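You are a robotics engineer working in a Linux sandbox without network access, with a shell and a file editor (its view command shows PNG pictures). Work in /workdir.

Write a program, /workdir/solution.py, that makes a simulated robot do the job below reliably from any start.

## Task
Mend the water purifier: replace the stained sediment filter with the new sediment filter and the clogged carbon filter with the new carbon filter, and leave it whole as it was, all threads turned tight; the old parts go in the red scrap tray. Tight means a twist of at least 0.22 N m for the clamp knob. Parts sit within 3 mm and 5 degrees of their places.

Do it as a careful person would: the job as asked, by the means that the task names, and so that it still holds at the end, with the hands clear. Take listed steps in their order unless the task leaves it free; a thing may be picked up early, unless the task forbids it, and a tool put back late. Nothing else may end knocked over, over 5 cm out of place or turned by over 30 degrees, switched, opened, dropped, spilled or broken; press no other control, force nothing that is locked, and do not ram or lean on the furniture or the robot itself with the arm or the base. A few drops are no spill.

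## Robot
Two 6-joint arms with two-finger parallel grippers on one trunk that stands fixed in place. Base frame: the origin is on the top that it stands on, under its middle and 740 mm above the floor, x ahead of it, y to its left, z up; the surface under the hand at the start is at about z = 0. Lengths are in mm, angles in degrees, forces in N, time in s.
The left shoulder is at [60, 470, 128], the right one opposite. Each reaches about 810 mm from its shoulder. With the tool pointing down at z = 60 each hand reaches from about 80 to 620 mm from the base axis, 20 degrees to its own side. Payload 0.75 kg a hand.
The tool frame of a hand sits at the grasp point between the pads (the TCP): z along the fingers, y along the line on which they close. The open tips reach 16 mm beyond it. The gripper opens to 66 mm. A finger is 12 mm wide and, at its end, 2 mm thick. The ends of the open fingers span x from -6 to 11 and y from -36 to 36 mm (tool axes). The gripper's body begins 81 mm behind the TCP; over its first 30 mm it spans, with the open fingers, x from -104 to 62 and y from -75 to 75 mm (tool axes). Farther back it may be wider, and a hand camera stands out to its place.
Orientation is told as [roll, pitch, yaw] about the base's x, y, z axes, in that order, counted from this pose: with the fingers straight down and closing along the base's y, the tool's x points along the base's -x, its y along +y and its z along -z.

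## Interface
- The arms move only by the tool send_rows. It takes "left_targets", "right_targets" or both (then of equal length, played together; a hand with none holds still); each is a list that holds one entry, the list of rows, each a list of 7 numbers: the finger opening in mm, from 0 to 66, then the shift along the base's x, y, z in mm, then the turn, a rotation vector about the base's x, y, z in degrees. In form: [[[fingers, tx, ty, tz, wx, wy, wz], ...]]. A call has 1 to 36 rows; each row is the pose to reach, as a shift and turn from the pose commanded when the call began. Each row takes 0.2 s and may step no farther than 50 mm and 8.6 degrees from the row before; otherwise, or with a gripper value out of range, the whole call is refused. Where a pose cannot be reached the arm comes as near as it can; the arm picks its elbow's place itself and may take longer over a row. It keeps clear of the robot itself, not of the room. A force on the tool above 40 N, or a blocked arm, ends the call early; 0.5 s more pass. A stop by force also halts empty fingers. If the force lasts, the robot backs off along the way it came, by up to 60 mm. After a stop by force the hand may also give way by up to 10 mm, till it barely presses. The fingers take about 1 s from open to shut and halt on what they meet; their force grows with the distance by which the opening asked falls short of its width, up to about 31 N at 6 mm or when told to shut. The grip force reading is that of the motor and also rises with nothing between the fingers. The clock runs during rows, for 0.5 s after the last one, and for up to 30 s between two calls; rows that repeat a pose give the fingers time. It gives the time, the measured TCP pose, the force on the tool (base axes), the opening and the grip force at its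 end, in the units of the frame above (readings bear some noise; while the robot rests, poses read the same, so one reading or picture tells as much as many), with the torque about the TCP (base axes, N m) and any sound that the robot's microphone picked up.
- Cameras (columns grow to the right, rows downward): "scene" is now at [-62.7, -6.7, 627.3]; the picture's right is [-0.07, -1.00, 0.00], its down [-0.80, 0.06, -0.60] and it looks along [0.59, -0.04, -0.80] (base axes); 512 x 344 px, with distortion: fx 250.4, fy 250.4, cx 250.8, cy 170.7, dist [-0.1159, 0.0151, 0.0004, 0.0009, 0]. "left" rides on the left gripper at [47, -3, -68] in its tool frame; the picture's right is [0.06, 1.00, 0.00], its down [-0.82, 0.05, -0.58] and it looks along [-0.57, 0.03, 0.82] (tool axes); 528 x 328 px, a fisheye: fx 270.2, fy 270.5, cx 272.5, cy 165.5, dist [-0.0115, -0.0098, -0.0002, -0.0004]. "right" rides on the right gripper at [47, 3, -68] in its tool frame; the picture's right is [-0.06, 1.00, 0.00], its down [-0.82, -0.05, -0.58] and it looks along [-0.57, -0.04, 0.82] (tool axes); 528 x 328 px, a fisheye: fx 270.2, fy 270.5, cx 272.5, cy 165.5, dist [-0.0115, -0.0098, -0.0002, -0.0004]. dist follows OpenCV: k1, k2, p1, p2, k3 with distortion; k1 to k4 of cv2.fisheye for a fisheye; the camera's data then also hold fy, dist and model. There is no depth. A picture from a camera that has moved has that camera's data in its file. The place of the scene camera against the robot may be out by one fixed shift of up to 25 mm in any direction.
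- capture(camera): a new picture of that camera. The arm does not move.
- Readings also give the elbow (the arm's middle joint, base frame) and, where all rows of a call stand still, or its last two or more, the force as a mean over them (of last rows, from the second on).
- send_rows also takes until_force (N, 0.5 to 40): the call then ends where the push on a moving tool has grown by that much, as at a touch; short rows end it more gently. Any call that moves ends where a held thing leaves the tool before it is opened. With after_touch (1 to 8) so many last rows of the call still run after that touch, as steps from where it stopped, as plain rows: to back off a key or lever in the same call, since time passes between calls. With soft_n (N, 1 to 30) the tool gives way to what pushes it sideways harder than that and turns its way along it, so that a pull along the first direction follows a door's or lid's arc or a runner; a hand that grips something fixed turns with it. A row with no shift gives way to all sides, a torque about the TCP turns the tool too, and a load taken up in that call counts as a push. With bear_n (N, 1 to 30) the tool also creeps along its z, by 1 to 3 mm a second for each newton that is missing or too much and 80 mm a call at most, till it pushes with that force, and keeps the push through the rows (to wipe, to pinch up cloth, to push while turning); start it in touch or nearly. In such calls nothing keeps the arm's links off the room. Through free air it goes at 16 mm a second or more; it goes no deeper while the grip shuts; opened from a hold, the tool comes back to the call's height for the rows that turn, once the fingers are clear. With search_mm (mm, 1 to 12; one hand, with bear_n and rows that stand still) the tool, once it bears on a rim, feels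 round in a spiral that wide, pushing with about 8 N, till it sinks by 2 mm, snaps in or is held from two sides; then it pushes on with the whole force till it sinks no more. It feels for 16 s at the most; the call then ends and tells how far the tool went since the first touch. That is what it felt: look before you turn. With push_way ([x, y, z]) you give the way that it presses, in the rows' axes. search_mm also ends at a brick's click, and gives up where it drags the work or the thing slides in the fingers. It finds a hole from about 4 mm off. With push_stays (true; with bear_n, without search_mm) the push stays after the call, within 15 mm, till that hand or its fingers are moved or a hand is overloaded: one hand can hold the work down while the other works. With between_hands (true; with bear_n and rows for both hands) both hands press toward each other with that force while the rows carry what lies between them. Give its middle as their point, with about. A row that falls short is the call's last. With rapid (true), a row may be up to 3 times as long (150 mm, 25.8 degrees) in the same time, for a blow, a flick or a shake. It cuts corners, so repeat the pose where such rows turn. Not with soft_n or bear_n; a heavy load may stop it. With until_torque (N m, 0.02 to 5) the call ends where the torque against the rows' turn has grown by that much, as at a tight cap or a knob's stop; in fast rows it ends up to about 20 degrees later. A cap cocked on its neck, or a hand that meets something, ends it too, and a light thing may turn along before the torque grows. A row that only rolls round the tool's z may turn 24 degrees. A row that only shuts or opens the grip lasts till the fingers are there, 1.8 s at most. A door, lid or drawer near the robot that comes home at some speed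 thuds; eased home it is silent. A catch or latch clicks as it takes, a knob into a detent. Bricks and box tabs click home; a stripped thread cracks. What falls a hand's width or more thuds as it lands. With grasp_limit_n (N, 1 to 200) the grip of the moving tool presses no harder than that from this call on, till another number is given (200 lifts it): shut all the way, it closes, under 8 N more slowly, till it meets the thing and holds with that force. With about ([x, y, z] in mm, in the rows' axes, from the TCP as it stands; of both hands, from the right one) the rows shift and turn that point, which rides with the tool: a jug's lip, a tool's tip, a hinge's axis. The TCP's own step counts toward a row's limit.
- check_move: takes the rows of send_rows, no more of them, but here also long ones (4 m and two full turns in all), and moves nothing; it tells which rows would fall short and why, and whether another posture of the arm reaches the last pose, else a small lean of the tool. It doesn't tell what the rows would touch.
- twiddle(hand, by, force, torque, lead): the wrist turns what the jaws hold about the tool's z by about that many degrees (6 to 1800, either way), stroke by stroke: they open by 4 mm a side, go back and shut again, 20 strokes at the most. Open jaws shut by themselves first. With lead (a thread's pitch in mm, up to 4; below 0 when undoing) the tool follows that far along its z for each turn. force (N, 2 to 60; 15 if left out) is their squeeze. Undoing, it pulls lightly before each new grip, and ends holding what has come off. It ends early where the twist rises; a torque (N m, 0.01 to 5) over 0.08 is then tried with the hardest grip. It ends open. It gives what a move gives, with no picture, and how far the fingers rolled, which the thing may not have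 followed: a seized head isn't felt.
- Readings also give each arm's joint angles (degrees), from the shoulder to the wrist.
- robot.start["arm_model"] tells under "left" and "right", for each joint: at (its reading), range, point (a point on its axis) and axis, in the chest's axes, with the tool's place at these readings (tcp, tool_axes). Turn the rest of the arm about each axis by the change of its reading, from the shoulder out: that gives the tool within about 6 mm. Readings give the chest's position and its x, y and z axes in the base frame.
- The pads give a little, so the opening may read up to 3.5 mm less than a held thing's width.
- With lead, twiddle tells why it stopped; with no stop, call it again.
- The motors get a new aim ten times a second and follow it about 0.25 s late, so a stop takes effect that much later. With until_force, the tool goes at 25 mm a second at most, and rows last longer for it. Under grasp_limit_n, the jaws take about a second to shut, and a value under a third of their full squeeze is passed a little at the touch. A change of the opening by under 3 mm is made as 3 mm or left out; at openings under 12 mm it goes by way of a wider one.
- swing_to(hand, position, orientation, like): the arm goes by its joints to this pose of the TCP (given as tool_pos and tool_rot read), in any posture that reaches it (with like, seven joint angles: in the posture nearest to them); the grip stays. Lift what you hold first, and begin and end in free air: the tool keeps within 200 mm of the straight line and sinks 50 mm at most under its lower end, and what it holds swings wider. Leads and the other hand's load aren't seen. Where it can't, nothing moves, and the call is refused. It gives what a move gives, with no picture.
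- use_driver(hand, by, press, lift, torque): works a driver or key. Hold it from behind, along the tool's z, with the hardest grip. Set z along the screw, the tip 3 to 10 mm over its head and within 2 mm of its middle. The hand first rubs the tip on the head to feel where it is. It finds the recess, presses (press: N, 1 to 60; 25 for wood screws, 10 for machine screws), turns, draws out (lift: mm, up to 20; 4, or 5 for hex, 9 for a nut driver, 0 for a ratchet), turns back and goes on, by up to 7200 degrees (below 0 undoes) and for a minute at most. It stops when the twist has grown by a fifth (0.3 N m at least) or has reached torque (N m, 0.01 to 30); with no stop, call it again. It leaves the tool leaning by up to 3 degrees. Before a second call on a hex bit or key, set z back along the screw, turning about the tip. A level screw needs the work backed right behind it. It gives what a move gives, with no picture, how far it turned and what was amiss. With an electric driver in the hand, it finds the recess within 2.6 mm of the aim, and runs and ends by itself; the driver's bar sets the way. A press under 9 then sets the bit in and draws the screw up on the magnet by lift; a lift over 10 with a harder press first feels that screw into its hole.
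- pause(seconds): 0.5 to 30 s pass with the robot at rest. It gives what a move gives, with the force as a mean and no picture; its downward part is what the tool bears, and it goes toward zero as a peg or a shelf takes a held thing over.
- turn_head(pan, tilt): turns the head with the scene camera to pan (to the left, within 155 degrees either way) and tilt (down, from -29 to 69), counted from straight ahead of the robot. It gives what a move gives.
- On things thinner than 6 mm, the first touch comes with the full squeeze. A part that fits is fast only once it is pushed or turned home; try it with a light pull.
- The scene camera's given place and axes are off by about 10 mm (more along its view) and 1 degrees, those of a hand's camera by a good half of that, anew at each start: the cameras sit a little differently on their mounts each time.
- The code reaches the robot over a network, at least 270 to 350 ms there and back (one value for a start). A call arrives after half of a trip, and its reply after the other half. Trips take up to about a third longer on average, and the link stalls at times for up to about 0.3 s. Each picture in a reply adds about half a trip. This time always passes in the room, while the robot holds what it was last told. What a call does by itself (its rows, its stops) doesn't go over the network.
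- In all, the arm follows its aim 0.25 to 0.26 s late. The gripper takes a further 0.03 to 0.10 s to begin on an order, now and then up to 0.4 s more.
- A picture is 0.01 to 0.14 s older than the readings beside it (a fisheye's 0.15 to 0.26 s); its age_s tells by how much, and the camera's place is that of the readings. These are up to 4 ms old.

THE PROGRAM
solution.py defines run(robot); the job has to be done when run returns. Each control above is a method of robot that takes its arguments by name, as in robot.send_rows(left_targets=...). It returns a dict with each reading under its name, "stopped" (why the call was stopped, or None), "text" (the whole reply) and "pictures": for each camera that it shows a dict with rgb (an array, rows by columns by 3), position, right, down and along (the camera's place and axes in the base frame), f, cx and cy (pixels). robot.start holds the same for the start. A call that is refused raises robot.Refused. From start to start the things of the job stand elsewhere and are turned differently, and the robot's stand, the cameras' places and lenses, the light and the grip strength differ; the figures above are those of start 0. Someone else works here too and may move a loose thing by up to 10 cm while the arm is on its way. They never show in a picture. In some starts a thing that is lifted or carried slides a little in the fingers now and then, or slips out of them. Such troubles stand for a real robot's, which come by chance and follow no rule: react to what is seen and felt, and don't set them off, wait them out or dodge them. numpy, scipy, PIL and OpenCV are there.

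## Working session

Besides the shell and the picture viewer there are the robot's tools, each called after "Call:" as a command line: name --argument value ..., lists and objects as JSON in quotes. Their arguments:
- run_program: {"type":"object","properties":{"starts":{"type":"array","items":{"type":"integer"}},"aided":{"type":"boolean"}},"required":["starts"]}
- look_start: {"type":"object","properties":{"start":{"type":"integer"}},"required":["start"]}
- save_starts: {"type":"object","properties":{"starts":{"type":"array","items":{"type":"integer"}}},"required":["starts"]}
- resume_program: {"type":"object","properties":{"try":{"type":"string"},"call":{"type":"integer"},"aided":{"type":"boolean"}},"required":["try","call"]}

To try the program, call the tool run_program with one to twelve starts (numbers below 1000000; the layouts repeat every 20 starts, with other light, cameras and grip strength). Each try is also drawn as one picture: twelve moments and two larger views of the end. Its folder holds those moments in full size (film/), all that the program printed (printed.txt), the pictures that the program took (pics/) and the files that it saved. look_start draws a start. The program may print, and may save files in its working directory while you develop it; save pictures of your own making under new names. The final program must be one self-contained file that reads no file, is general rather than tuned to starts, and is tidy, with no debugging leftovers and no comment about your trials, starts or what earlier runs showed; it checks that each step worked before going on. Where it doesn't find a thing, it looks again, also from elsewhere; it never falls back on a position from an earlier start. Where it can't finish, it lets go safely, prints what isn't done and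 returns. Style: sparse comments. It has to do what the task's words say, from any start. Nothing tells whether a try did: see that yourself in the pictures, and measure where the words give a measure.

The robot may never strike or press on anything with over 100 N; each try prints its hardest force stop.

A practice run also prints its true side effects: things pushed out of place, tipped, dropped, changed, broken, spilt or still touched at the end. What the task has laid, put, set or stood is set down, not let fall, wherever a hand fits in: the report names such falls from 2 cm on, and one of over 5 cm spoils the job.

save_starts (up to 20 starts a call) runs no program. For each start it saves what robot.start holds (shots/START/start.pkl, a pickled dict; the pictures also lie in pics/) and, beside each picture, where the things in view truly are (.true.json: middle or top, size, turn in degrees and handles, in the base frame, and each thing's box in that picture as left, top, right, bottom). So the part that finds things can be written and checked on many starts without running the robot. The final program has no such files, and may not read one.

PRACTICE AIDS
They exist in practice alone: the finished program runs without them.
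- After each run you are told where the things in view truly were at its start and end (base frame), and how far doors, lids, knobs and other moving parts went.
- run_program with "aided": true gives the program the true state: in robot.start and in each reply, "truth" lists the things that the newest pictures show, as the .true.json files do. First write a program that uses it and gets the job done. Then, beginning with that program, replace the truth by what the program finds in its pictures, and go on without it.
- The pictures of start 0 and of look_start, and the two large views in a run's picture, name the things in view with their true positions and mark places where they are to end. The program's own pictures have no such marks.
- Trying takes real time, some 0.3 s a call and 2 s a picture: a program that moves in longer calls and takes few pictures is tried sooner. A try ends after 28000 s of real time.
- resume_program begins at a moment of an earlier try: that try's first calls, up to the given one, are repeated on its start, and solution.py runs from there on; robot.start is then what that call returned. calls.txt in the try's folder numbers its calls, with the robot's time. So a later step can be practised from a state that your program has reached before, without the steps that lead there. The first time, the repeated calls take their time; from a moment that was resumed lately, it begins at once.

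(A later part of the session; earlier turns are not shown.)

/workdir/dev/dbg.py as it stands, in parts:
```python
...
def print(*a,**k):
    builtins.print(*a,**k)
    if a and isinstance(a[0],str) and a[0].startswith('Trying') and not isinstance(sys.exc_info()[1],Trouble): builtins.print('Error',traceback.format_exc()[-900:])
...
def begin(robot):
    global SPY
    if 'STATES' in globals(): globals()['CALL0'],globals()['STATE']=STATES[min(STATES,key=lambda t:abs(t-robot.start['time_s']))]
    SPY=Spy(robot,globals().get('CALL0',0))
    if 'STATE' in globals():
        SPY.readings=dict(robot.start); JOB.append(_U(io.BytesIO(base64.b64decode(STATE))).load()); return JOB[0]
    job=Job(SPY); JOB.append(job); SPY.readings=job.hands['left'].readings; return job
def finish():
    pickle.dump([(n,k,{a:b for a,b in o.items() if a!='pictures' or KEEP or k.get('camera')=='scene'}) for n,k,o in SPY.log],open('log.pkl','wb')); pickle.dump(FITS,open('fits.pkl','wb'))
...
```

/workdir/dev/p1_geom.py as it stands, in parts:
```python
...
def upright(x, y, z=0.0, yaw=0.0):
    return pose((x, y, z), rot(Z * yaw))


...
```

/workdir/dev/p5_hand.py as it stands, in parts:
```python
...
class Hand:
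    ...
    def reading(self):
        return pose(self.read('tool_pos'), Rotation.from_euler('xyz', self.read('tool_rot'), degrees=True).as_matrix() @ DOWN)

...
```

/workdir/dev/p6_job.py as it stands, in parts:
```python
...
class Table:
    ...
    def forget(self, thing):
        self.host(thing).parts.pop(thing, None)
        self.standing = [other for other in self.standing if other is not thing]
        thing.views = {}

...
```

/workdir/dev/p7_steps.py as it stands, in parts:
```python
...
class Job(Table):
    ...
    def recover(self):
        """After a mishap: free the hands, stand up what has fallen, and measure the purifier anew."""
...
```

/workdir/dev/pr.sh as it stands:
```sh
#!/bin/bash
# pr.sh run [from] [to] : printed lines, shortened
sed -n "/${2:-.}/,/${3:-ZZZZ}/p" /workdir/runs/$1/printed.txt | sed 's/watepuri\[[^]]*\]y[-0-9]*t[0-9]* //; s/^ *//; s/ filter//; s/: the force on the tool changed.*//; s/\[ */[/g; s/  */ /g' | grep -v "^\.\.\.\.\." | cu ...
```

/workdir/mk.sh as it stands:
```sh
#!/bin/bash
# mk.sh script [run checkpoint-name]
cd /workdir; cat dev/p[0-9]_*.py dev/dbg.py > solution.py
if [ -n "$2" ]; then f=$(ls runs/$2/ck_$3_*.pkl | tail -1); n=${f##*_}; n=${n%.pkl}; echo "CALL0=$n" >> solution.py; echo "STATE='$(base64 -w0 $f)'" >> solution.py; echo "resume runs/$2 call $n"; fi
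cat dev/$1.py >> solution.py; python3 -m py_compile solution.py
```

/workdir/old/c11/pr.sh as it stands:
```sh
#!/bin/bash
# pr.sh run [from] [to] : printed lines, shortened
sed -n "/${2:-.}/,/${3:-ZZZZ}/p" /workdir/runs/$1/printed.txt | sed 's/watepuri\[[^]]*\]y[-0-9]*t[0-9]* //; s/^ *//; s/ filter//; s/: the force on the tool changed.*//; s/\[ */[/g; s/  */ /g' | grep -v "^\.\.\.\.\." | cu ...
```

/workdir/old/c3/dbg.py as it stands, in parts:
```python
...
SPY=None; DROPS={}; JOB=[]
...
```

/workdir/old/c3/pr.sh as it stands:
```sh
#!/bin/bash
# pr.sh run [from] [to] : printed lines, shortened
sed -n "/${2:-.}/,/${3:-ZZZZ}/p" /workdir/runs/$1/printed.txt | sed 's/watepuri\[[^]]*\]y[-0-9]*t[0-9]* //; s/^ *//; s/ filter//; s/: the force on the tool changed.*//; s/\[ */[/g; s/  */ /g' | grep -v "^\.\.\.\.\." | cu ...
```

```bash
cd /workdir; cp runs/096_start304/ck_s11_369.pkl runs/096_start304/ck_rx_424.pkl; cat > dev/g14.py <<'E'
def run(robot):
    job=begin(robot); job.gaze=(99,99)
    c=job.cover; job.forget(c); c.pose=upright(70,-130,30,-60); c.astray=True
    for h in job.hands.values(): h.aim=h.reading[:3,:3]
    try:
        job.recover()
    except Exception as e: print('EXC',e); print(SPY.last['text'])
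    finally:
        finish(); print('.'*2500)
E
./mk.sh g14 096_start304 rx
```

```text
resume runs/096_start304 call 424
```

Call:
resume_program --try "runs/095_start304" --call 424 --aided true

```text
start 304: the program ran to its end; ended at 1349 s after 15 calls; force stops 0; side effects: wp cover is still touched; picture: runs/097_start304/film.png
truly, at the start (base frame, mm): water purifier middle [289.0, 56.0, 83.0], turned -82.0 degrees; new sediment filter middle [285.0, 332.0, 54.0], turned -94.0 degrees; new carbon filter middle [281.0, 261.0, 54.0], turned -94.0 degrees; membrane filter middle [329.0, 52.0, 76.0], turned -82.0 degrees; purifier cover middle [285.0, 84.0, 164.0], turned -82.0 degrees; stained sediment filter middle [242.0, 116.0, 76.0], turned -82.0 degrees; clogged carbon filter middle [253.0, 41.0, 76.0], turned -82.0 degrees; scrap top [226.0, -267.0, 4.0], turned -82.0 degrees; purifier leaflet middle [504.0, -56.0, 133.0], turned -89.0 degrees; purple spares tray middle [283.0, 296.0, 7.0], turned -94.0 degrees; red scrap tray middle [226.0, -267.0, 15.0], turned -82.0 degrees; blue shorts middle [411.0, 528.0, 34.0], its own corners (two of the hem, then the upper outer ends) [[421.0, 574.0, 1.0], [292.0, 565.0, 1.0], [293.0, 460.0, 6.0], [441.0, 435.0, 2.0]], the middle of its top edge [335.0, 508.0, 1.0], 18% lying open
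truly, at the end (base frame, mm): water purifier middle [289.0, 56.0, 83.0], turned -82.0 degrees; new sediment filter middle [242.0, 116.0, 76.0], turned -68.0 degrees; new carbon filter middle [253.0, 40.0, 76.0], turned -127.0 degrees; filter head middle [285.0, 83.0, 135.0], turned -82.0 degrees; purifier cover middle [37.0, -81.0, 106.0], turned -57.0 degrees; clamp knob middle [286.0, 84.0, 162.0], turned -159.0 degrees; stained sediment filter middle [259.0, -236.0, 54.0], turned -166.0 degrees; clogged carbon filter middle [206.0, -298.0, 54.0], turned -119.0 degrees; scrap top [226.0, -266.0, 4.0], turned -82.0 degrees; red scrap tray middle [226.0, -266.0, 15.0], turned -82.0 degrees
...............................................................................................................................................................................................................................................................................................................................................................................................................................................................................................................................................................................................................................................................................................................................................................................................................................................................................................................................................................................................................................................................................................................................................................................................................................................................................................................................................................................................................................................................................................................................................................................................................................................................................................................................................................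....................................................................................................................................................................................................................................................................................................................................................................................................................................................................................................................................................................................................................................................................................................................................................................................................................................
```

```bash
cd /workdir; W=220 dev/pr.sh 097_start304 | grep -v '^$' | head -60
```

```text
== trouble done at call 424, t=1274
hunt #426 9s at [70. -130. 106.] 0.52/0.00/0.0 [30. -120. 81.] l114 | 0.70/0.00/0.2 [35. -131. 29.] l7 | 0.40/0.00/0.0 [30. -121. 57.] l147 puricove[34, -121, 39]y-71t0
hunt #426 17s at [70. -130. 106.] 1.43/0.00/0.2 [35. -131. 29.] l7 | 1.43/0.00/0.4 [35. -131. 27.] l8 | 0.98/0.00/0.0 [31. -128. 42.] l5 puricove[34, -121, 39]y-71t0
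hunt #428 6s at [35. -131. 69.] 2.19/0.77/0.0 [35. -114. 36.] l0 | 2.19/0.76/0.0 [35. -114. 36.] l0 | 2.18/0.76/0.0 [35. -114. 36.] l0 puricove[34, -121, 39]y-71t0
SEARCH #428 41s cover [34.5 -113.8 38.5] lean 0 puricove[34, -121, 39]y-71t0
choose left cover cost 10 spin 20 lean 8 0.9s
choose left cover cost 1546 spin 104 lean 180 0.1s
choose right cover cost 12 spin -77 lean 0 0.9s
choose right cover cost 1230 spin -105 lean 136 0.1s
look #431 l cover ok q0.90 c0.93 1.3s [26.1 -130.9 40.1] l1 d [14.9 -13.3 1.6 -0.6 -1.2 3. ] puricove[34, -121, 39]y-71t0
choose left cover cost 11 spin 24 lean 13 0.9s
look #433 l cover ok q0.90 c0.89 1.0s [23.7 -129.6 40. ] l1 d [-2. -1.8 -0.1 0. 0.1 -0.8] puricove[34, -121, 39]y-71t0
look #436 l cover ok q0.76 c0.95 0.5s [23.9 -130.7 39.3] l1 d [0.8 -0.1 -0.7 0.1 0.4 -0.1] puricove[34, -121, 39]y-71t0
close_in #436 t1341 left [23.7 -128. 80.6] z [3.6 -12. -55.9] q6 24.1 F [0.2 2.3 -0.8] Tz -0.02 w 54.1
seize #437 t1344 left [23.1 -128.3 81.1] z [3.4 -12.1 -55.9] q6 24.1 F [0.9 5.8 -1.3] Tz -0.04 w 32.7
lift #438 t1346 left [23.5 -127.1 102.1] z [3.5 -11.6 -56. ] q6 23.8 F [2. 14.5 -4.5] Tz 0.10 w 32.7
EXC the left hand cannot reach so far
time_s: 1348.3
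left_tool_pos: [31.4, -63.3, 135.9]
left_tool_rot: [0.1, -17.6, -75.0]
left_contact_force: [-2.0, -12.6, 16.9]
left_torque: [-0.14, 0.27, 0.23]
left_gripper_width: 32.7
left_grasp_force: 32.8
left_joint angles: [95.4, 25.1, 0.0, 74.2, -6.8, 64.4, 22.4]
left_elbow: [42.9, 290.1, 375.1]
left hand out of reach, approached as far as the arm can: row 5 (row 5: the arm would meet the robot's body; short by 18.0 mm and 1.0 degrees)
right_tool_pos: [247.4, -408.7, 299.3]
right_tool_rot: [-3.0, 0.6, 20.7]
right_contact_force: [-0.4, 0.4, -1.0]
right_torque: [-0.01, 0.01, -0.06]
right_gripper_width: 66.0
right_grasp_force: 0.0
right_joint angles: [21.1, -28.4, 0.0, 103.2, -3.1, 105.9, -0.4]
right_elbow: [-24.1, -503.0, 419.8]
left joints allow a turn about the tool's z of: [0.0, -10.0]
chest position: [-0.0, 0.1, 128.0]
chest axes: [[1.0, 0.0, 0.0], [0.0, 1.0, 0.0], [0.0, 0.0, 1.0]]
head pan, tilt: [0.0, 61.9]
```

```bash
cd /workdir; ls; ls dev; wc -l dev/p*.py; for f in dev/p*.py; do cmp $f old/c12/$(basename $f); done; cat dev/final.sh; cat mk.sh; cat dev/g14.py
```

```text
__pycache__
dev
kin.py
mk.sh
mkm.py
mont.py
old
pics
runs
shots
solution.py
start0
v
a1.py
a10.py
a11.py
a12.py
a13.py
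a14.py
a15.py
a16.py
a17.py
a2.py
a3.py
a4.py
a5.py
a6.py
a7.py
a8.py
a9.py
b1.py
b2.py
b3.py
b4.py
b5.py
b6.py
b7.py
cal.py
calls.py
cam.py
dbg.py
e1.py
e10.py
e11.py
e12.py
e13.py
e14.py
e15.py
e16.py
e17.py
e18.py
e19.py
e2.py
e20.py
e21.py
e22.py
e23.py
e24.py
e25.py
e26.py
e27.py
e3.py
e4.py
e5.py
e6.py
e7.py
e8.py
e9.py
f1.py
final.sh
g1.py
g10.py
g11.py
g12.py
g13.py
g14.py
g2.py
g3.py
g4.py
g5.py
g6.py
g7.py
g8.py
g9.py
h1.py
h1b.py
h2.py
h3.py
h4.py
h5.py
h6.py
h7.py
h8.py
h9.py
i0.py
i1.py
k1.py
k2.py
k3.py
k4.py
k5.py
k6.py
k7.py
lay.py
lib0.py
off.py
ov.py
p0_head.py
p1_geom.py
p2_pic.py
p3_fit.py
p4_parts.py
p5_hand.py
p6_a_search.py
p6_job.py
p7_steps.py
pr.sh
refit.py
rehunt.py
search.py
seat_set.pkl
seatpairs.py
sub.py
sum.sh
surv.py
tools.py
tr.py
tr2.py
trace.py
trace_set.pkl
zoom.py
   16 dev/p0_head.py
  117 dev/p1_geom.py
  141 dev/p2_pic.py
  374 dev/p3_fit.py
  117 dev/p4_parts.py
  261 dev/p5_hand.py
   81 dev/p6_a_search.py
  401 dev/p6_job.py
  392 dev/p7_steps.py
 1900 total
#!/bin/bash
cd /workdir; cat dev/p[0-9]_*.py > solution.py; python3 -m py_compile solution.py; wc -l solution.py; python3 -m pyflakes solution.py 2>/dev/null
#!/bin/bash
# mk.sh script [run checkpoint-name]
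cd /workdir; cat dev/p[0-9]_*.py dev/dbg.py > solution.py
if [ -n "$2" ]; then f=$(ls runs/$2/ck_$3_*.pkl | tail -1); n=${f##*_}; n=${n%.pkl}; echo "CALL0=$n" >> solution.py; echo "STATE='$(base64 -w0 $f)'" >> solution.py; echo "resume runs/$2 call $n"; fi
cat dev/$1.py >> solution.py; python3 -m py_compile solution.py
def run(robot):
    job=begin(robot); job.gaze=(99,99)
    c=job.cover; job.forget(c); c.pose=upright(70,-130,30,-60); c.astray=True
    for h in job.hands.values(): h.aim=h.reading[:3,:3]
    try:
        job.recover()
    except Exception as e: print('EXC',e); print(SPY.last['text'])
    finally:
        finish(); print('.'*2500)
```

```bash
cd /workdir; cat dev/p6_job.py
```

```text
# ---------------------------------------------------------------- the table

class Table:
    """What stands where, and how the hands move things about."""

    def __init__(self, robot):
        self.robot = robot
        readings = dict(robot.start)
        self.hands = {name: Hand(robot, name, readings) for name in SHOULDER}
        self.purifier = Thing('purifier', CLOSED_BODY)
        self.standing, self.reserved, self.seats = [self.purifier], [], {}
        self.scene_shift, self.gaze, self.before = np.zeros(3), (0, 0), None

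    # ------------------------------------------------------------ finding things

    def scene(self):
        picture = Picture(self.robot.capture(camera='scene')['pictures']['scene'])
        picture.pose = shifted(picture.pose, self.scene_shift)
        return picture

    def face(self, pan, tilt):
        if norm(np.subtract(self.gaze, (pan, tilt))) > 0.1:
            self.robot.turn_head(pan=float(pan), tilt=float(tilt))
            self.gaze = pan, tilt

    def spot(self, picture, thing, radius, lift=0):
        """Search the scene camera's picture for a thing. Gives its pose, or None."""
        T, share, tint = locate(picture, thing.model, inv(picture.pose), thing.pose, radius, lift, 180, 1)
        if share < 0.45 or tint < FAINT:
            return None
        T, eye = picture.pose @ T, picture.pose[:3, 3]
        top = apply(T, Z * thing.model.height)
        level = eye + (top - eye) * (thing.pose[2, 3] + thing.model.height - eye[2]) / (top[2] - eye[2])
        turn = wrap(yaw_of(T) - yaw_of(thing.pose), thing.model.period or 1)
        thing.pose = upright(*level[:2], thing.pose[2, 3], yaw_of(thing.pose) + turn)
        thing.views = {}
        return T

    def find(self, thing, radius=130):
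        """Look for a thing with the scene camera, from several directions if need be."""
        self.clear()
        pan = np.clip(heading(thing.pose[:2, 3] + [60, 0]), -70, 70)
        for turn, reach in ((None, radius), ((pan, 62), radius), ((pan / 2, 50), 480), ((35, 62), 480), ((-35, 62), 480)):
            if turn:
                self.face(*turn)
            if self.spot(self.scene(), thing, reach) is not None:
                return
        thing.astray = thing in self.seats
        raise Trouble(f'the {thing.name} is not to be seen')

    def view(self, hand, point, distance):
        """Bring a hand's camera over a point; farther off, if something is in the way."""
        self.clear(hand)
        while self.room(apply(hand.viewpoint(point, distance), hull(66))) < self.leeway:
            distance += 15
        hand.opening = 66
        hand.travel(hand.viewpoint(point, distance), self.headroom(hand))

    def sight(self, hand, thing):
        """Go and look at a thing from some way off; find it anew if it is not there."""
        hand.recall(self.purifier if thing.astray else thing)
        for distance in (190, 230, 160, 190):
            expected = thing.summit
            self.view(hand, expected, distance + 0.8 * thing.own.radius * thing.astray)
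            found = hand.look(thing, 55, 15, 8)
            if found and norm(thing.summit - expected) < 45:
                return
            if not found and not thing.astray:
                self.find(thing)
        thing.astray = thing in self.seats
        thing.missed.append(thing.summit)
        raise Trouble(f'the {hand.name} hand cannot make out the {thing.name}')

    def nearest(self, point):
        return min(self.hands.values(), key=lambda hand: norm(point - SHOULDER[hand.name]))

    def overview(self):
        self.clear()
        self.face(0, 62)
        return self.scene()

    def search(self, thing):
        """Find a stray thing, however it lies. Look where the scene has changed, where it was lost and behind the purifier."""
        self.forget(thing)
        search, lost, purifier = Search(self, thing), thing.summit, self.purifier.pose[:3, 3]
        picture = self.overview()
        for view in (picture.changes(self.before or picture), picture):
            search.add(view, inv(picture.pose), lost, 460, 0)
        lost[2] = max(top * (gap < 1) for gap, top in self.gaps(lost)) + 30
        behind = purifier + 125 * unit((purifier - picture.pose[:3, 3]) * [1, 1, 0])
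        visited = []
        for _ in range(6):
            first, *others = (thing.own.summit(lead.pose) for lead in search.leads)
            sure = search.leads[0].worth > 1.2 or search.leads[0].support - search.leads[0].doubt > 0.3
            points = [first] if sure else [first, lost, behind, *others]
            points = [point for point in points if all(norm(point - other) > 55 for other in visited)]
            if not points:
                break
            visited.append(points[0])
            hand = self.nearest(points[0])
            hand.recall(self.purifier)
            self.view(hand, points[0], 180 + thing.own.radius)
            search.add(hand.picture(), hand.mount @ inv(hand.pose), points[0], 80, 22)
        leads = [lead for lead in search.leads if lead.support > 0 and lead.worth > 0.15]
        if not leads:
            raise Trouble(f'the {thing.name} is not to be found')
        T = search.way_up(leads[0].pose)
        if thing.own.period:
            T = min(T @ TURNS[::6], key=lambda alike: norm(difference(alike, thing.pose)[3:]))
        thing.pose = shifted(T, Z * thing.own.sunk(T))

    # ------------------------------------------------------------ room

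    @property
    def leeway(self):
        """How far to keep off the known things; a stray one may lie on them."""
        return 75 if any(thing.astray for thing in self.seats) else 25

    def headroom(self, hand):
        """The TCP's height at which the hand and its load pass over everything."""
        return (hand.grasp[2, 3] if hand.held else 16) + self.purifier.model.height + self.leeway

    def clear(self, but=None):
        for hand in self.hands.values():
            rest = np.array([250, hand.side * 400, 300])
            if hand is not but and norm(hand.pose[:3, 3] - rest) > 40:
                R = rot(-Z * bearing(hand.name, hand.pose[:3, 3])) @ hand.pose[:3, :3] if hand.held else DOWN
                hand.travel(pose(rest, rot(Z * bearing(hand.name, rest)) @ R), self.headroom(hand))

    def gaps(self, points, but=None, solid=False):
        """For each solid on the table, the points' level distances from it and the height of its top."""
        for thing in self.standing:
            shapes = [(thing.pose, shape) for shape in thing.own.shapes if thing is not but]
            shapes += [(thing.pose @ at, shape) for part, at in thing.parts.items() if part is not but for shape in part.own.shapes]
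            for T, shape in shapes:
                if shape.solid or not solid:
                    yield np.maximum(shape.gap(apply(inv(T), points)), 0), T[2, 3] + shape.z1

    def room(self, points, but=None):
        return np.min([np.hypot(gap, np.maximum(points[..., 2] - top, 0)).min(-1) for gap, top in self.gaps(points, but)], 0)

    def costs(self, hand, thing, tools):
        """How awkward it is to hold a thing in each of these tool poses. Over AWKWARD it cannot be done."""
        outside = np.vstack([hull(thing.top.opening), bite(thing.top)])
        points = outside @ tools[:, :3, :3].transpose(0, 2, 1) + tools[:, None, :3, 3]
        room = np.minimum(self.room(points, thing), off_robot(points))
        angles = np.array([joints(hand.name, T) for T in tools])
        spin = np.abs([spin_of(hand.name, T) for T in tools])
        lean = np.degrees(np.arccos(np.clip(-tools[:, 2, 2], -1, 1)))
        faults = [5 * (3 - room), 3 * (np.minimum(0.15 * norm(outside - PAD, axis=1), 12) - points[..., 2]).max(1),
                  np.maximum(JOINT_RANGE[0] - angles, angles - JOINT_RANGE[1]).max(1), lean - 55, (spin - 75) / 20,
                  [SLACK - slack(hand.name, shifted(T, Z * 30)) for T in tools]]
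        return np.maximum(20 - room, 0) + 0.08 * spin + 0.4 * lean + 3 * np.maximum(faults, 0).sum(0)

    def hold_costs(self, hand, thing, place, grip=None):
        tools = place @ (grip or thing.top).holds
        return self.costs(hand, thing, tools.reshape(-1, 4, 4)).reshape(tools.shape[:2])

    def turn_costs(self, thing, place):
        """A round thing may be set down turned by any of TURNS; a square one by quarters, but on its seat rather not."""
        return np.where(YAWS % 90, np.inf, (YAWS > 0) * (20 if place[2, 3] else 6)) if thing.own.period else 0 * YAWS

    def choose(self, hand, thing, goal):
        """The best way to take a thing, as (cost, grip, tool pose in its frame): as it has fallen, or so as to suit a goal."""
        grip = thing.fallen if goal is None else thing.top
        costs = self.hold_costs(hand, thing, self.pose_of(thing), grip)
        if goal is not None:
            there = self.hold_costs(hand, thing, goal)
            there = np.min([np.roll(there, -i, 0) + cost for i, cost in enumerate(self.turn_costs(thing, goal))], 0)
            costs = 0.85 * np.maximum(costs, there) + 0.15 * np.minimum(costs, there)
        return costs.min(), grip, grip.holds[np.unravel_index(costs.argmin(), costs.shape)]

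    def facing(self, hand, place):
        """The turn with which the held thing is best brought to a place."""
        return TURNS[np.argmin(self.costs(hand, hand.held, place @ TURNS @ inv(hand.grasp)) + self.turn_costs(hand.held, place))]

    def best_hand(self, thing, place):
        return min(self.hands.values(), key=lambda hand: self.hold_costs(hand, thing, place).min())

    def free_places(self, thing, hands):
        """Places on the table near the robot and in reach of these hands, and their merits; the roomiest first."""
        ways = circle(1, 0, 36)[:, :2]
        outlines = [apply(other.pose, other.own.corners) for other in self.standing + self.reserved if other is not thing]
        outlines += [shape.corners() for shape in ROBOT]
        bounds = [(outline[:, :2] @ ways.T).max(0) for outline in outlines]
        places = np.array([(x, y) for x in range(20, 360, 10) for y in range(-400, 401, 10)], float)
        reach = np.array([norm(places - SHOULDER[hand.name][:2], axis=1) for hand in hands])
        strain = np.interp(reach, [120, 240, 560, 610, 900], [120, 0, 0, 12, 600]).sum(0) + 0.03 * places[:, 0]
        if len(set(hands)) > 1:
            strain += np.maximum(150 - norm(places, axis=1), 0)
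        spans = [(apply(turn, thing.own.shapes[0].corners())[:, :2] @ ways.T).min(0) for turn in TURNS]
        room = np.array([np.min([(places @ ways.T + span - bound).max(1) for bound in bounds], 0) for span in spans])
        merits = np.minimum(room, (45 if thing.own.period else 60) + room / 10) - strain - 1000 * (room < 10)
        if room.max() < 10:
            raise Trouble(f'there is no room to put the {thing.name} down')
        ranks = np.unique(np.geomspace(1, 6000, 900).astype(int))
        turns, spots = np.unravel_index(np.argsort(-merits, None)[ranks], merits.shape)
        return np.array([upright(*places[i], 0, YAWS[k]) for k, i in zip(turns, spots)]), merits[turns, spots]

    def carry(self, hand, target):
        """Take the load to a tool pose, low over the table but clear of all that stands on it."""
        start, outside = hand.pose, hand.outside
        shares = np.linspace(0, 1, 31)
        straight = np.array([between(hand.name, start, target, s) for s in shares])
        aside = unit(np.cross(Z, (target - start)[:3, 3]))
        routes = []
        for bulge in range(-180, 181, 30):
            way = straight.copy()
            way[:, :3, 3] = (way[:, :3, 3] + np.outer(np.sin(np.pi * shares), aside * bulge)) * [1, 1, 0]
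            points = outside @ way[:, :3, :3].transpose(0, 2, 1) + way[:, None, :3, 3]
            ground = np.max([top * (gap < 20) for gap, top in self.gaps(points)], 0)
            floor = (ground + 20 - points[..., 2]).max(1)
            floor[[0, -1]] = np.maximum(floor[[0, -1]], [start[2, 3], target[2, 3]])
            run = np.cumsum([0, *norm(np.diff(way[:, :3, 3], axis=0), axis=1)])
            way[:, 2, 3] = (floor - 1.3 * np.abs(run[:, None] - run)).max(1)
            trespass = np.maximum(35 - off_robot(points), 0)
            trespass += np.maximum(way[:, 0, 3] - max(start[0, 3], target[0, 3]) - 15, 0) + np.maximum(-way[:, 0, 3], 0)
            trespass += [max(SLACK / 2 - slack(hand.name, T), 0) / 4 for T in way]
            routes.append((run[-1] * (100 + (way[:, 2, 3] + points[..., 2].min(1)).mean()) / 100 + 2 * trespass.sum(), way))
        way = min(routes, key=lambda route: route[0])[1]
        hand.go(target, 30, via=[hand.reachable(T) for T in way])

    # ------------------------------------------------------------ taking and putting

    def host(self, thing):
        return next((other for other in self.standing if thing in other.parts), thing)

    def pose_of(self, thing):
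        host = self.host(thing)
        return host.pose @ host.parts.get(thing, np.eye(4))

    def close_in(self, hand, thing, grip, hold):
        """Bring the open fingers round a thing, measuring on the way."""
        target = lambda: self.pose_of(thing) @ hold
        hand.grip, hand.opening = grip, grip.opening
        first = target() @ pose(-Z * (grip.over + 28))
        hand.go(first, 20, via=[hand.reachable(shifted(first, Z * np.clip(hand.pose[2, 3] - first[2, 3], 0, 60)))])
        for _ in range(4):
            if not hand.look(self.host(thing), 18, 8, 5):
                raise Trouble(f'the {thing.name} is not where it was seen')
            if grip.width < 15:  # a wall leaves the fingers room enough, and cannot be measured from nearer
                return hand.settle(target(), 2, 2, step=10)
            above = target() @ pose(-Z * (grip.over + 15))
            if norm(difference(above, hand.pose)[:2]) < 2.5:
                break
            hand.settle(above, 1.5, 2)
        for _ in range(4):
            hand.settle(target(), 1.1, 3, step=8)
            if not hand.look(self.host(thing), 6, 4, 2):
                raise Trouble(f'the {thing.name} is not where it was seen')
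            if norm((target() - hand.pose)[:2, 3]) < 2.4 and abs((target() - hand.pose)[2, 3]) < 4.4:
                return
        raise Trouble(f'the {hand.name} hand does not get to the {thing.name}')

    def seize(self, hand, thing, hold):
        hand.fingers(0)
        if abs(hand.width - hand.grip.width) > 4.5:
            raise Trouble(f'the fingers did not close on the {thing.name}')
        thing.pose = self.pose_of(thing)
        grasp = inv(hand.pose) @ thing.pose
        hand.held, hand.grasp = thing, shifted(grasp, -Y * apply(grasp @ hold, PAD)[1])
        self.forget(thing)
        thing.missed = []

    def forget(self, thing):
        self.host(thing).parts.pop(thing, None)
        self.standing = [other for other in self.standing if other is not thing]
        thing.views = {}

    def lift(self, hand, by):
        hand.go(shifted(hand.pose, Z * by), 7)

    def set_down(self, hand, place):
        thing = hand.held
        self.carry(hand, shifted(place, Z * 30) @ inv(hand.grasp))
        hand.inspect()
        hand.go(shifted(place, Z * 16) @ inv(hand.grasp), 8)
        before, left = np.inf, self.bear(hand, place, 11)
        while before - left > 1.5 and left > -15:
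            before, left = left, self.bear(hand, place, 6)
        if left > 15:
            raise Trouble(f'the {thing.name} does not come down')
        T = hand.pose @ hand.grasp
        hand.rise += place[2, 3] - T[2, 3]
        thing.pose, thing.astray = upright(*T[:2, 3], place[2, 3], yaw_of(T)), hand.grip is thing.fallen
        self.standing.append(thing)
        hand.release()
        hand.look(thing)

    def park(self, hand, *others):
        """Set the load down on a free place, where the other hands can reach it too."""
        places, merits = self.free_places(hand.held, [hand, *others])
        places = places @ hand.held.own.stance(np.zeros(3), hand.grip.lean)
        self.set_down(hand, places[np.argmax(merits - self.costs(hand, hand.held, places @ inv(hand.grasp)))])

    def pick(self, hand, thing, goal):
        """Take a thing up in a way that suits the place where it is to go."""
        expected = self.pose_of(thing)
        self.sight(hand, self.host(thing))
        if not thing.astray and norm((self.pose_of(thing) - expected)[:3, 3]) > 45:
            raise Trouble(f'the {thing.name} has been moved')
        cost, grip, hold = self.choose(hand, thing, goal)
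        if cost > AWKWARD:
            raise Trouble(f'the {hand.name} hand has no way to take the {thing.name}')
        self.close_in(hand, thing, grip, hold)
        self.seize(hand, thing, hold)
        self.extract(hand)

    def extract(self, hand):
        """Lift the load clear of where it stands; a filter is also drawn out from among the others."""
        foot = (hand.pose @ hand.grasp - self.purifier.pose)[:3, 3]
        inside = norm(foot[:2]) < 70
        self.lift(hand, hand.held.depth if inside else 24)
        if inside and foot[2] < 70:
            hand.go(shifted(hand.pose, foot * [0.8, 0.8, 0]), 15)

    def put_aside(self, hand, thing, *others):
        self.pick(hand, thing, self.free_places(thing, [hand, *others])[0][0])
        self.park(hand, *others)

    def fetch(self, hand, thing, goal):
        """Get a thing into a hand that is to bring it to the goal. If it stands badly for that, it is moved first."""
        other = self.best_hand(thing, self.pose_of(thing))
        there = self.hold_costs(hand, thing, goal).min()
        apart = np.clip(self.hold_costs(other, thing, self.pose_of(thing)).min(), there, there + 18)
        if self.choose(hand, thing, goal)[0] > min(apart + (RELAY if thing.own.period else 6), AWKWARD):
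            self.put_aside(other, thing, hand)
        self.pick(hand, thing, goal)

    def bear(self, hand, seat, rows, force=3, stir=0.0, twist=0.0, **options):
        """Let the load sink onto what is under it, stirring and twisting it if asked. Gives its height over the seat."""
        start = hand.pose
        middle = (start @ hand.grasp)[:3, 3]
        path = []
        for i in range(rows):
            size = np.sin(np.pi * (i + 1) / rows)
            aside = rot(Z * 55 * i) @ X * stir * size
            path.append(shifted(turned(rot(Z * twist * size * np.sin(0.6 * i)), middle) @ start, aside))
        hand.send(path, bear_n=force, push_way=[0, 0, -1], **options)
        return (hand.pose @ hand.grasp)[2, 3] - seat[2, 3]

    def sink(self, hand, seat, rim):
        """Ease the load down into its seat. If it misses the way in, it stops rim above it. Tells whether it went home."""
        left = (hand.pose @ hand.grasp)[2, 3] - seat[2, 3]
        left, searched = self.bear(hand, seat, min(int(left / 2.2) + 3, 30)), False
        for _ in range(5):
            if left < min(rim / 2, 4):
                return True
            before, left = left, self.bear(hand, seat, 20, 5, 2.5, 4 if left < 12 and hand.held.own.period else 0)
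            if before - left < 1.5 and left > min(rim / 2, 4):
                if searched or left < rim - 4:
                    return False
                left, searched = self.bear(hand, seat, 3, 4, search_mm=6), True
                hand.send([hand.pose] * 6, soft_n=2)
        return False

    # ------------------------------------------------------------ mishaps

    def hand_over(self, giver):
        """Pass a thing that is held as it has fallen to the other hand, which takes it by its top. Gives that hand."""
        thing, taker = giver.held, self.hands[OTHER[giver.name]]
        if giver.grip is SIDE_GRIP:
            offer = pose(R=pointing(-90 * giver.side, 40))
        else:
            offer = pose(R=align(-Z, -giver.side * Y) @ DOWN)
            offer = pose(R=align((offer @ giver.grasp)[:3, 2], offer[:3, 2], 0.5)) @ offer
        self.carry(giver, shifted(offer, MEETING - apply(offer @ giver.grasp, thing.own.middle)))
        thing.pose = giver.pose @ giver.grasp
        target = holding(apply(thing.pose, Z * thing.contact), heading(-thing.pose[:3, 2]), 66)
        hold = inv(thing.pose) @ target
        taker.recall(self.purifier)
        taker.go(target @ pose(-Z * 110))
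        if not any(taker.look(thing, radius, 25, 15) for radius in (22, 55)):
            raise Trouble(f'the {taker.name} hand cannot make out the {thing.name}')
        self.close_in(taker, thing, thing.top, hold)
        self.seize(taker, thing, hold)
        giver.release()
        self.clear(taker)
        return taker

    def rescue(self, thing):
        """Stand a stray thing on a free place. A filter may stand on either end."""
        ends = thing.own.ends(thing.pose) if thing.fallen is SIDE_GRIP else [thing.pose]
        options = []
        for hand, thing.pose in itertools.product(self.hands.values(), ends):
            for goal in (self.free_places(thing, [hand])[0][0], None):
                options.append((self.choose(hand, thing, goal)[0], hand, thing.pose, goal))
        _, hand, thing.pose, goal = min(options, key=lambda option: option[0])
        self.pick(hand, thing, goal)
        self.park(self.hand_over(hand) if goal is None else hand)

    def free_hands(self):
        """Draw the empty hands back, and put down what the others hold."""
        for hand in sorted(self.hands.values(), key=lambda hand: bool(hand.held)):
            if hand.held:
                self.extract(hand)
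                self.park(hand)
            elif hand.grip:
                hand.release()
            self.clear(self.hands[OTHER[hand.name]])
```

```bash
cd /workdir; cat dev/p0_head.py dev/p1_geom.py dev/p5_hand.py
```

```text
"""Replace the sediment and carbon filters of the water purifier.

Poses are 4 x 4 matrices in mm; angles are in degrees. The arms' readings are too coarse for this
job, so every part is measured in the hand's camera by fitting its outline to the picture.
"""
import collections
import copy
import functools
import itertools
import re

import cv2
import numpy as np
from scipy import ndimage
from scipy.spatial.transform import Rotation

# ---------------------------------------------------------------- geometry

X, Y, Z = np.eye(3)
DOWN, FLIP = np.diag([-1.0, 1, -1]), np.diag([1.0, -1, -1, 1])
SHOULDER = {'left': np.array([60.0, 470.0, 128.0]), 'right': np.array([60.0, -470.0, 128.0])}
OTHER = {'left': 'right', 'right': 'left'}
WRIST_TO_TCP = 199.7
ARM_SPAN = 605.9
JOINT_RANGE = np.array([-150, -95, 8, -110, 22, -165]), np.array([150, 64, 172, 110, 120, 165])
WORK_AREA = np.array([-30.0, -540]), np.array([570.0, 540])
inv = np.linalg.inv
norm = np.linalg.norm


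def rot(vector):
    return cv2.Rodrigues(np.radians(np.asarray(vector, float)))[0]


def rotvec(R):
    return np.degrees(Rotation.from_matrix(R).as_rotvec())


def pose(p=(0, 0, 0), R=None):
    T = np.eye(4)
    T[:3, 3] = p
    if R is not None:
        T[:3, :3] = R
    return T


def upright(x, y, z=0.0, yaw=0.0):
    return pose((x, y, z), rot(Z * yaw))


def shifted(T, by):
    return pose(by) @ T


def apply(T, points):
    return np.asarray(points, float) @ T[:3, :3].T + T[:3, 3]


def turned(R, centre):
    return pose(centre, R) @ pose(-centre)


def unit(v):
    return v / (norm(v, axis=-1, keepdims=True) + 1e-12)


def wrap(angle, period=360.0):
    return (angle + period / 2) % period - period / 2


def heading(v):
    return np.degrees(np.arctan2(v[1], v[0]))


def yaw_of(T):
    return heading(T[:3, 0])


def lean_of(T):
    return np.degrees(np.arccos(np.clip(T[2, 2], -1, 1)))


def align(a, b, share=1.0):
    """The smallest rotation that takes direction a to direction b, or a share of it."""
    axis = np.cross(a, b)
    return rot(unit(axis) * share * np.degrees(np.arctan2(norm(axis), np.dot(a, b))))


def bearing(hand, p):
    return heading(np.asarray(p)[:2] - SHOULDER[hand][:2])


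def pointing(yaw, tilt=0.0):
    """Fingers down, their tips swung forward by tilt along the heading yaw."""
    return rot(Z * yaw) @ rot(-Y * tilt) @ DOWN


def slack(hand, T):
    """How far the wrist is from the arm's full stretch at this tool pose."""
    return ARM_SPAN - norm(T[:3, 3] - T[:3, 2] * WRIST_TO_TCP - SHOULDER[hand])


def joints(hand, T):
    """The six joint angles of a tool pose, elbow up."""
    wrist = T[:3, 3] - T[:3, 2] * WRIST_TO_TCP - SHOULDER[hand]
    upper, crank = np.hypot(59.6, 300), np.degrees(np.arctan2(59.6, 300))
    bend = np.arccos(np.clip((wrist @ wrist - upper ** 2 - 300 ** 2) / (600 * upper), -1, 1))
    raised = np.arctan2(norm(wrist[:2]), wrist[2]) - np.arctan2(300 * np.sin(bend), upper + 300 * np.cos(bend))
    forearm = rot(Z * heading(wrist)) @ rot(Y * np.degrees(raised + bend))
    return np.array([heading(wrist), np.degrees(raised) - crank, np.degrees(bend) + crank,
                     *Rotation.from_matrix(forearm.T @ T[:3, :3]).as_euler('ZYZ', degrees=True)])


def tool_at(hand, q):
    upper = rot(Z * q[0]) @ rot(Y * q[1])
    forearm = upper @ rot(Y * q[2])
    R = forearm @ rot(Z * q[3]) @ rot(Y * q[4]) @ rot(Z * q[5])
    return pose(SHOULDER[hand] + upper @ [59.6, 0, 300] + forearm[:, 2] * 300 + R[:, 2] * WRIST_TO_TCP, R)


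def spin_of(hand, T):
    """The tool's turn about the vertical, counted from the arm's own plane."""
    flat = align(T[:3, 2], -Z) @ T[:3, :3]
    return wrap(heading(-flat[:, 0]) - bearing(hand, T[:3, 3] - T[:3, 2] * WRIST_TO_TCP))


def between(hand, A, B, share):
    """A pose on the straight way from A to B that keeps the wrist within its range."""
    p, z = A[:3, 3] + (B[:3, 3] - A[:3, 3]) * share, align(A[:3, 2], B[:3, 2], share) @ A[:3, 2]
    first, last = (bearing(hand, T[:3, 3] - T[:3, 2] * WRIST_TO_TCP) + spin_of(hand, T) for T in (A, B))
    return pose(p, align(-Z, z) @ pointing(first + (last - first) * share))


# ---------------------------------------------------------------- the hands

LENS = np.array([47.0, 0, -68])
SIGHT = rot(-Y * 22) @ Z
SLACK = 12.0
AWKWARD, RELAY = 60.0, 9.0
MEETING = np.array([260.0, 0, 330])


class Trouble(Exception):
    pass


def jaws(opening):
    return np.array([(x, side * (opening / 2 + y), 16 - back) for back in range(0, 90, 14) for side in (1, -1)
                     for x in (-3 - 0.36 * back, 10 + 0.18 * back) for y in (0, min(3 + back / 2, 42))])


def bite(grip):
    """Points in the space that the finger tips sweep as they close."""
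    across = np.outer((0.5, -0.5), np.linspace(grip.width, grip.opening, 3))
    return np.array(list(itertools.product((-3, 3.5, 10), across.flat, (2, 16))))


def hull(opening):
    """Points on the outside of the fingers, the gripper's body and the camera, in the tool frame."""
    body = itertools.product(np.linspace(-104, 62, 7), np.linspace(-75, 75, 7), [-81])
    return np.array([*jaws(opening), *body, *itertools.product((35, 66), (-20, 0, 20), [-60])])


class Hand:
    """One arm. Its pose is the reading, corrected by what its camera has shown of level things."""

    def __init__(self, robot, name, readings):
        self.robot, self.name, self.readings = robot, name, readings
        self.side = 1 if name == 'left' else -1
        self.opening = 66.0
        self.held, self.grip, self.grasp = None, None, np.eye(4)
        self.skew = np.eye(3)
        self.rise = 0.0
        self.aim = DOWN if norm(rotvec(DOWN @ self.reading[:3, :3].T)) < 3 else self.reading[:3, :3]
        self.mount = inv(Picture(robot.start['pictures'][name]).pose) @ self.reading

    def read(self, key):
        return np.asarray(self.readings[f'{self.name}_{key}'], float)

    def call(self, control, **arguments):
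        reply = getattr(self.robot, control)(**arguments)
        self.readings.update(reply)
        return reply

    @property
    def reading(self):
        return pose(self.read('tool_pos'), Rotation.from_euler('xyz', self.read('tool_rot'), degrees=True).as_matrix() @ DOWN)

    @property
    def width(self):
        return float(self.read('gripper_width'))

    @property
    def spin(self):
        """The wrist's roll about the tool's z."""
        return -self.side * self.read('joint angles')[6]

    @property
    def outside(self):
        """Points on the hand and its load, in the tool frame."""
        load = [shape.corners() * [share, share, 1] for shape in self.held.own.shapes for share in (1, 0.6, 0.2)]
        return np.vstack([hull(self.width), apply(self.grasp, np.vstack(load))])

    def about_wrist(self, T, skew, rise):
        wrist = T[:3, 3] - T[:3, 2] * WRIST_TO_TCP
        swing = rot(Z * bearing(self.name, wrist))
        R = swing @ skew @ swing.T @ T[:3, :3]
        return pose(wrist + R[:, 2] * WRIST_TO_TCP + Z * rise, R)

    @property
    def pose(self):
        return self.about_wrist(self.reading, self.skew, self.rise)

    def level(self, seen, height):
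        """Correct the pose by a level thing at a known height, seen at this pose in the tool frame."""
        T = self.reading
        swing = rot(Z * bearing(self.name, T[:3, 3] - T[:3, 2] * WRIST_TO_TCP))
        self.skew = swing.T @ align((T @ seen)[:3, 2], Z) @ swing
        self.rise += height - (self.pose @ seen)[2, 3]

    def send(self, path, **options):
        """Play tool poses as rows. The command keeps the lead that it now has over the reading."""
        now = self.reading
        swing = rot(Z * bearing(self.name, now[:3, 3]))
        lead = swing.T @ self.aim @ now[:3, :3].T @ swing
        rows, aims = [], []
        for T in path:
            T = self.about_wrist(T, self.skew.T, -self.rise)
            swing = rot(Z * bearing(self.name, T[:3, 3]))
            aims.append(swing @ lead @ swing.T @ T[:3, :3])
            turn = rotvec(aims[-1] @ self.aim.T)
            if rows and norm(turn) > 1 and norm(turn - rows[-1][4:]) > 180:
                turn = turn - 360 * unit(turn)
            rows.append([self.opening, *(T[:3, 3] - now[:3, 3]), *turn])
        reply = self.call('send_rows', **{f'{self.name}_targets': [np.round(rows, 3).tolist()]}, **options)
        short = re.search(r'out of reach.*?row (\d+)', reply['text'])
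        now, aim = self.reading, aims[int(short[1]) - 1 if short else -1]
        if 'now the measured' in (reply['stopped'] or ''):
            aim = now[:3, :3]
        elif reply['stopped'] or norm(rotvec(aim @ now[:3, :3].T)) > 4:
            aim = swing @ lead @ swing.T @ now[:3, :3]
        self.aim = aim
        if self.held and ('left the tool' in (reply['stopped'] or '') or self.width < max(self.grip.width - 12, 2.5)):
            thing, self.held = self.held, None
            thing.pose, thing.astray = self.pose @ self.grasp, True
            raise Trouble(f'the {thing.name} slipped out of the fingers')
        return reply

    def roll(self, target, by, climb=0.0, rate=20.0, **options):
        """Turn about the tool's own axis, starting from the pose target."""
        n = int(np.ceil(abs(by) / rate))
        shares = [*(np.arange(1, n + 1) / n), 1.0]
        return self.send([shifted(target, Z * climb * s) @ pose(R=rot(Z * by * s)) for s in shares], **options)

    def way(self, stations, step):
        """Rows through these poses, slower at both ends."""
        legs = list(zip([self.pose, *stations], stations))
        turn = lambda A, B: 5 * max(norm(difference(between(self.name, A, B, s), between(self.name, A, B, s + 0.2))[3:]) for s in (0, 0.8))
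        marks = np.cumsum([0] + [max(norm(B[:3, 3] - A[:3, 3]) / step, turn(A, B) / 7, 0.01) for A, B in legs])
        n = int(np.ceil(1.3 * marks[-1]))
        shares = np.arange(1, n + 1) / n
        places = np.interp(shares - 0.3 * np.sin(2 * np.pi * shares) / (2 * np.pi), marks / marks[-1], range(len(marks)))
        return [between(self.name, *legs[int(at)], at % 1) for at in np.minimum(places, len(legs) - 1e-6)]

    def shaken(self, path, sizes):
        """The path with each joint shaken a little, which frees it from its friction."""
        shakes = np.outer(sizes * (-1) ** np.arange(len(path)), [1, 1, -1, 1, -1, 1])
        angles = [joints(self.name, T) for T in path]
        return [T @ inv(tool_at(self.name, q)) @ tool_at(self.name, q + shake) for T, q, shake in zip(path, angles, shakes)]

    def go(self, target, step=25.0, shake=False, via=()):
        path = self.way([*via, target], step) + (self.shaken([target] * 12, np.linspace(0.9, 0.1, 12)) if shake else []) + [target]
        while path:
            if self.send(path[:36])['stopped']:
                raise Trouble(f'the {self.name} hand met something')
            if norm((self.pose - path[:36][-1])[:3, 3]) > 70:
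                raise Trouble(f'the {self.name} hand cannot reach so far')
            path = self.way(path[36:37], step) + path[37:] if path[36:] else []

    def settle(self, target, within, tries, step=25.0):
        for _ in range(tries):
            off = target[:3, 3] - self.pose[:3, 3]
            if norm(off * [1, 1, 0.25]) < within and norm(difference(self.pose, target)[3:]) < within:
                break
            self.go(shifted(target, -Z * np.clip(0.25 * off[2], -2, 2)), step, shake=True)

    def fingers(self, opening):
        self.opening = float(opening)
        return self.send([self.pose] * 3)

    def release(self):
        grip, self.held, self.grip = self.grip, None, None
        self.fingers(grip.opening)
        self.go(self.pose @ pose(-Z * (grip.over + 25)), 8)

    def reachable(self, T):
        """The pose, drawn back toward the shoulder as far as the arm's span and its wrist ask."""
        back = -(rot(Z * bearing(self.name, T[:3, 3])) @ X)
        for _ in range(60):
            if slack(self.name, T) > SLACK / 2 and joints(self.name, T)[4] < JOINT_RANGE[1][4]:
                break
            T = shifted(T, 5 * back)
        return T

    def travel(self, target, height):
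        """Up to a safe height, across, and down to the target."""
        start = self.pose
        for T in (shifted(T, Z * max(height - T[2, 3], 0)) for T in (start, target)):
            if min(norm(difference(T, end)) for end in (start, target)) > 8:
                self.go(self.reachable(T), 32)
        self.go(target, 32 if target[2, 3] > height - 8 else 20)

    def tilt_for(self, point, yaw):
        """The least tilt with which the pads reach a point."""
        for tilt in range(50):
            if slack(self.name, holding(point, yaw, tilt)) > SLACK:
                return tilt
        return 90

    def viewpoint(self, point, distance):
        for tilt in range(0 if norm((point - SHOULDER[self.name])[:2]) > 190 else -24, 60, 2):
            R = pointing(bearing(self.name, point), tilt)
            T = pose(point - R @ (LENS + distance * SIGHT), R)
            if slack(self.name, T) > SLACK:
                break
        return T

    def picture(self):
        picture = Picture(self.robot.capture(camera=self.name)['pictures'][self.name])
        hide_fingers(picture, self.mount, self.width)
        return picture

    def calibrate(self):
        """Find how the camera sits against the fingers; before another background, if they are hard to see."""
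        fits = []
        for _ in range(4):
            picture = Picture(self.robot.capture(camera=self.name)['pictures'][self.name])
            fits.append(find_fingers(picture, inv(picture.pose) @ self.reading, self.width))
            self.mount, share = max(fits, key=lambda fit: fit[1])
            if share > 0.86:
                return
            self.go(self.pose @ pose(R=rot(Z * 20 * self.side)))
        if share < 0.75:
            raise Trouble(f'the {self.name} camera cannot make out its fingers')

    def measure(self, picture, thing, guess, radius, lift, turn):
        model, camera = thing.model, self.mount @ inv(self.pose)
        if not thing.astray:
            return locate(picture, model, camera, guess, radius, lift, turn, 4 if model.period and not self.held else 1.5)
        middle = apply(guess, model.middle)
        facing = turned(align(Z, inv(camera)[:3, 3] - middle), middle)
        return locate(picture, model, camera @ facing, inv(facing) @ guess, radius, lift, turn, 1.5 if model.squat else 8)

    def look(self, thing, radius=12, lift=6, turn=4, picture=None):
        """Measure a thing near its last place. Tells whether it is there."""
        picture = picture or self.picture()
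        if self.held:
            hide_shapes(picture, self.held.own.shapes, self.mount @ self.grasp)
        T, share, tint = self.measure(picture, thing, thing.pose, radius, lift, turn)
        seen = inv(self.mount) @ T
        enough = 0.68 if tint < 0.45 else 0.38 if thing.astray and radius < 20 else 0.5
        found = share > enough and (thing.astray or lean_of(self.pose @ seen) < 8)
        if found and thing.astray:
            self.rise += thing.own.sunk(self.pose @ seen)
            thing.pose = self.pose @ seen
        elif found:
            self.adopt(thing, seen)
        return found

    def adopt(self, thing, seen):
        """Note where a standing thing is, given its pose in the tool frame."""
        self.level(seen, thing.pose[2, 3])
        T = self.pose @ seen
        thing.pose = upright(*T[:3, 3], yaw_of(T))
        thing.views[self.name] = thing.pose, self.skew, self.rise

    def recall(self, thing):
        """Take up again what this hand last measured at a thing."""
        if self.name in thing.views:
            thing.pose, self.skew, self.rise = thing.views[self.name]

    def inspect(self, picture=None):
        """Measure how the held thing sits in the fingers. Tells whether it could be seen."""
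        picture = picture or self.picture()
        model = self.held.own
        spread = [5, 5, 8, 6, 6, 6 if model.period else 0.01]
        for swings, enough in (((0, -4, 4), 0.45), ((-9, 9, -14, 14, -19, 19), 0.55)):
            guesses = [self.mount @ pose(Z * slid) @ turned(rot(Y * swing), PAD) @ self.grasp for slid in (0, 5) for swing in swings]
            T, share, _ = max((refine(picture, model.edges, guess, guess, spread) for guess in guesses), key=lambda fit: fit[1])
            if share > enough:
                self.grasp = inv(self.mount) @ T
                return True
        return False
```

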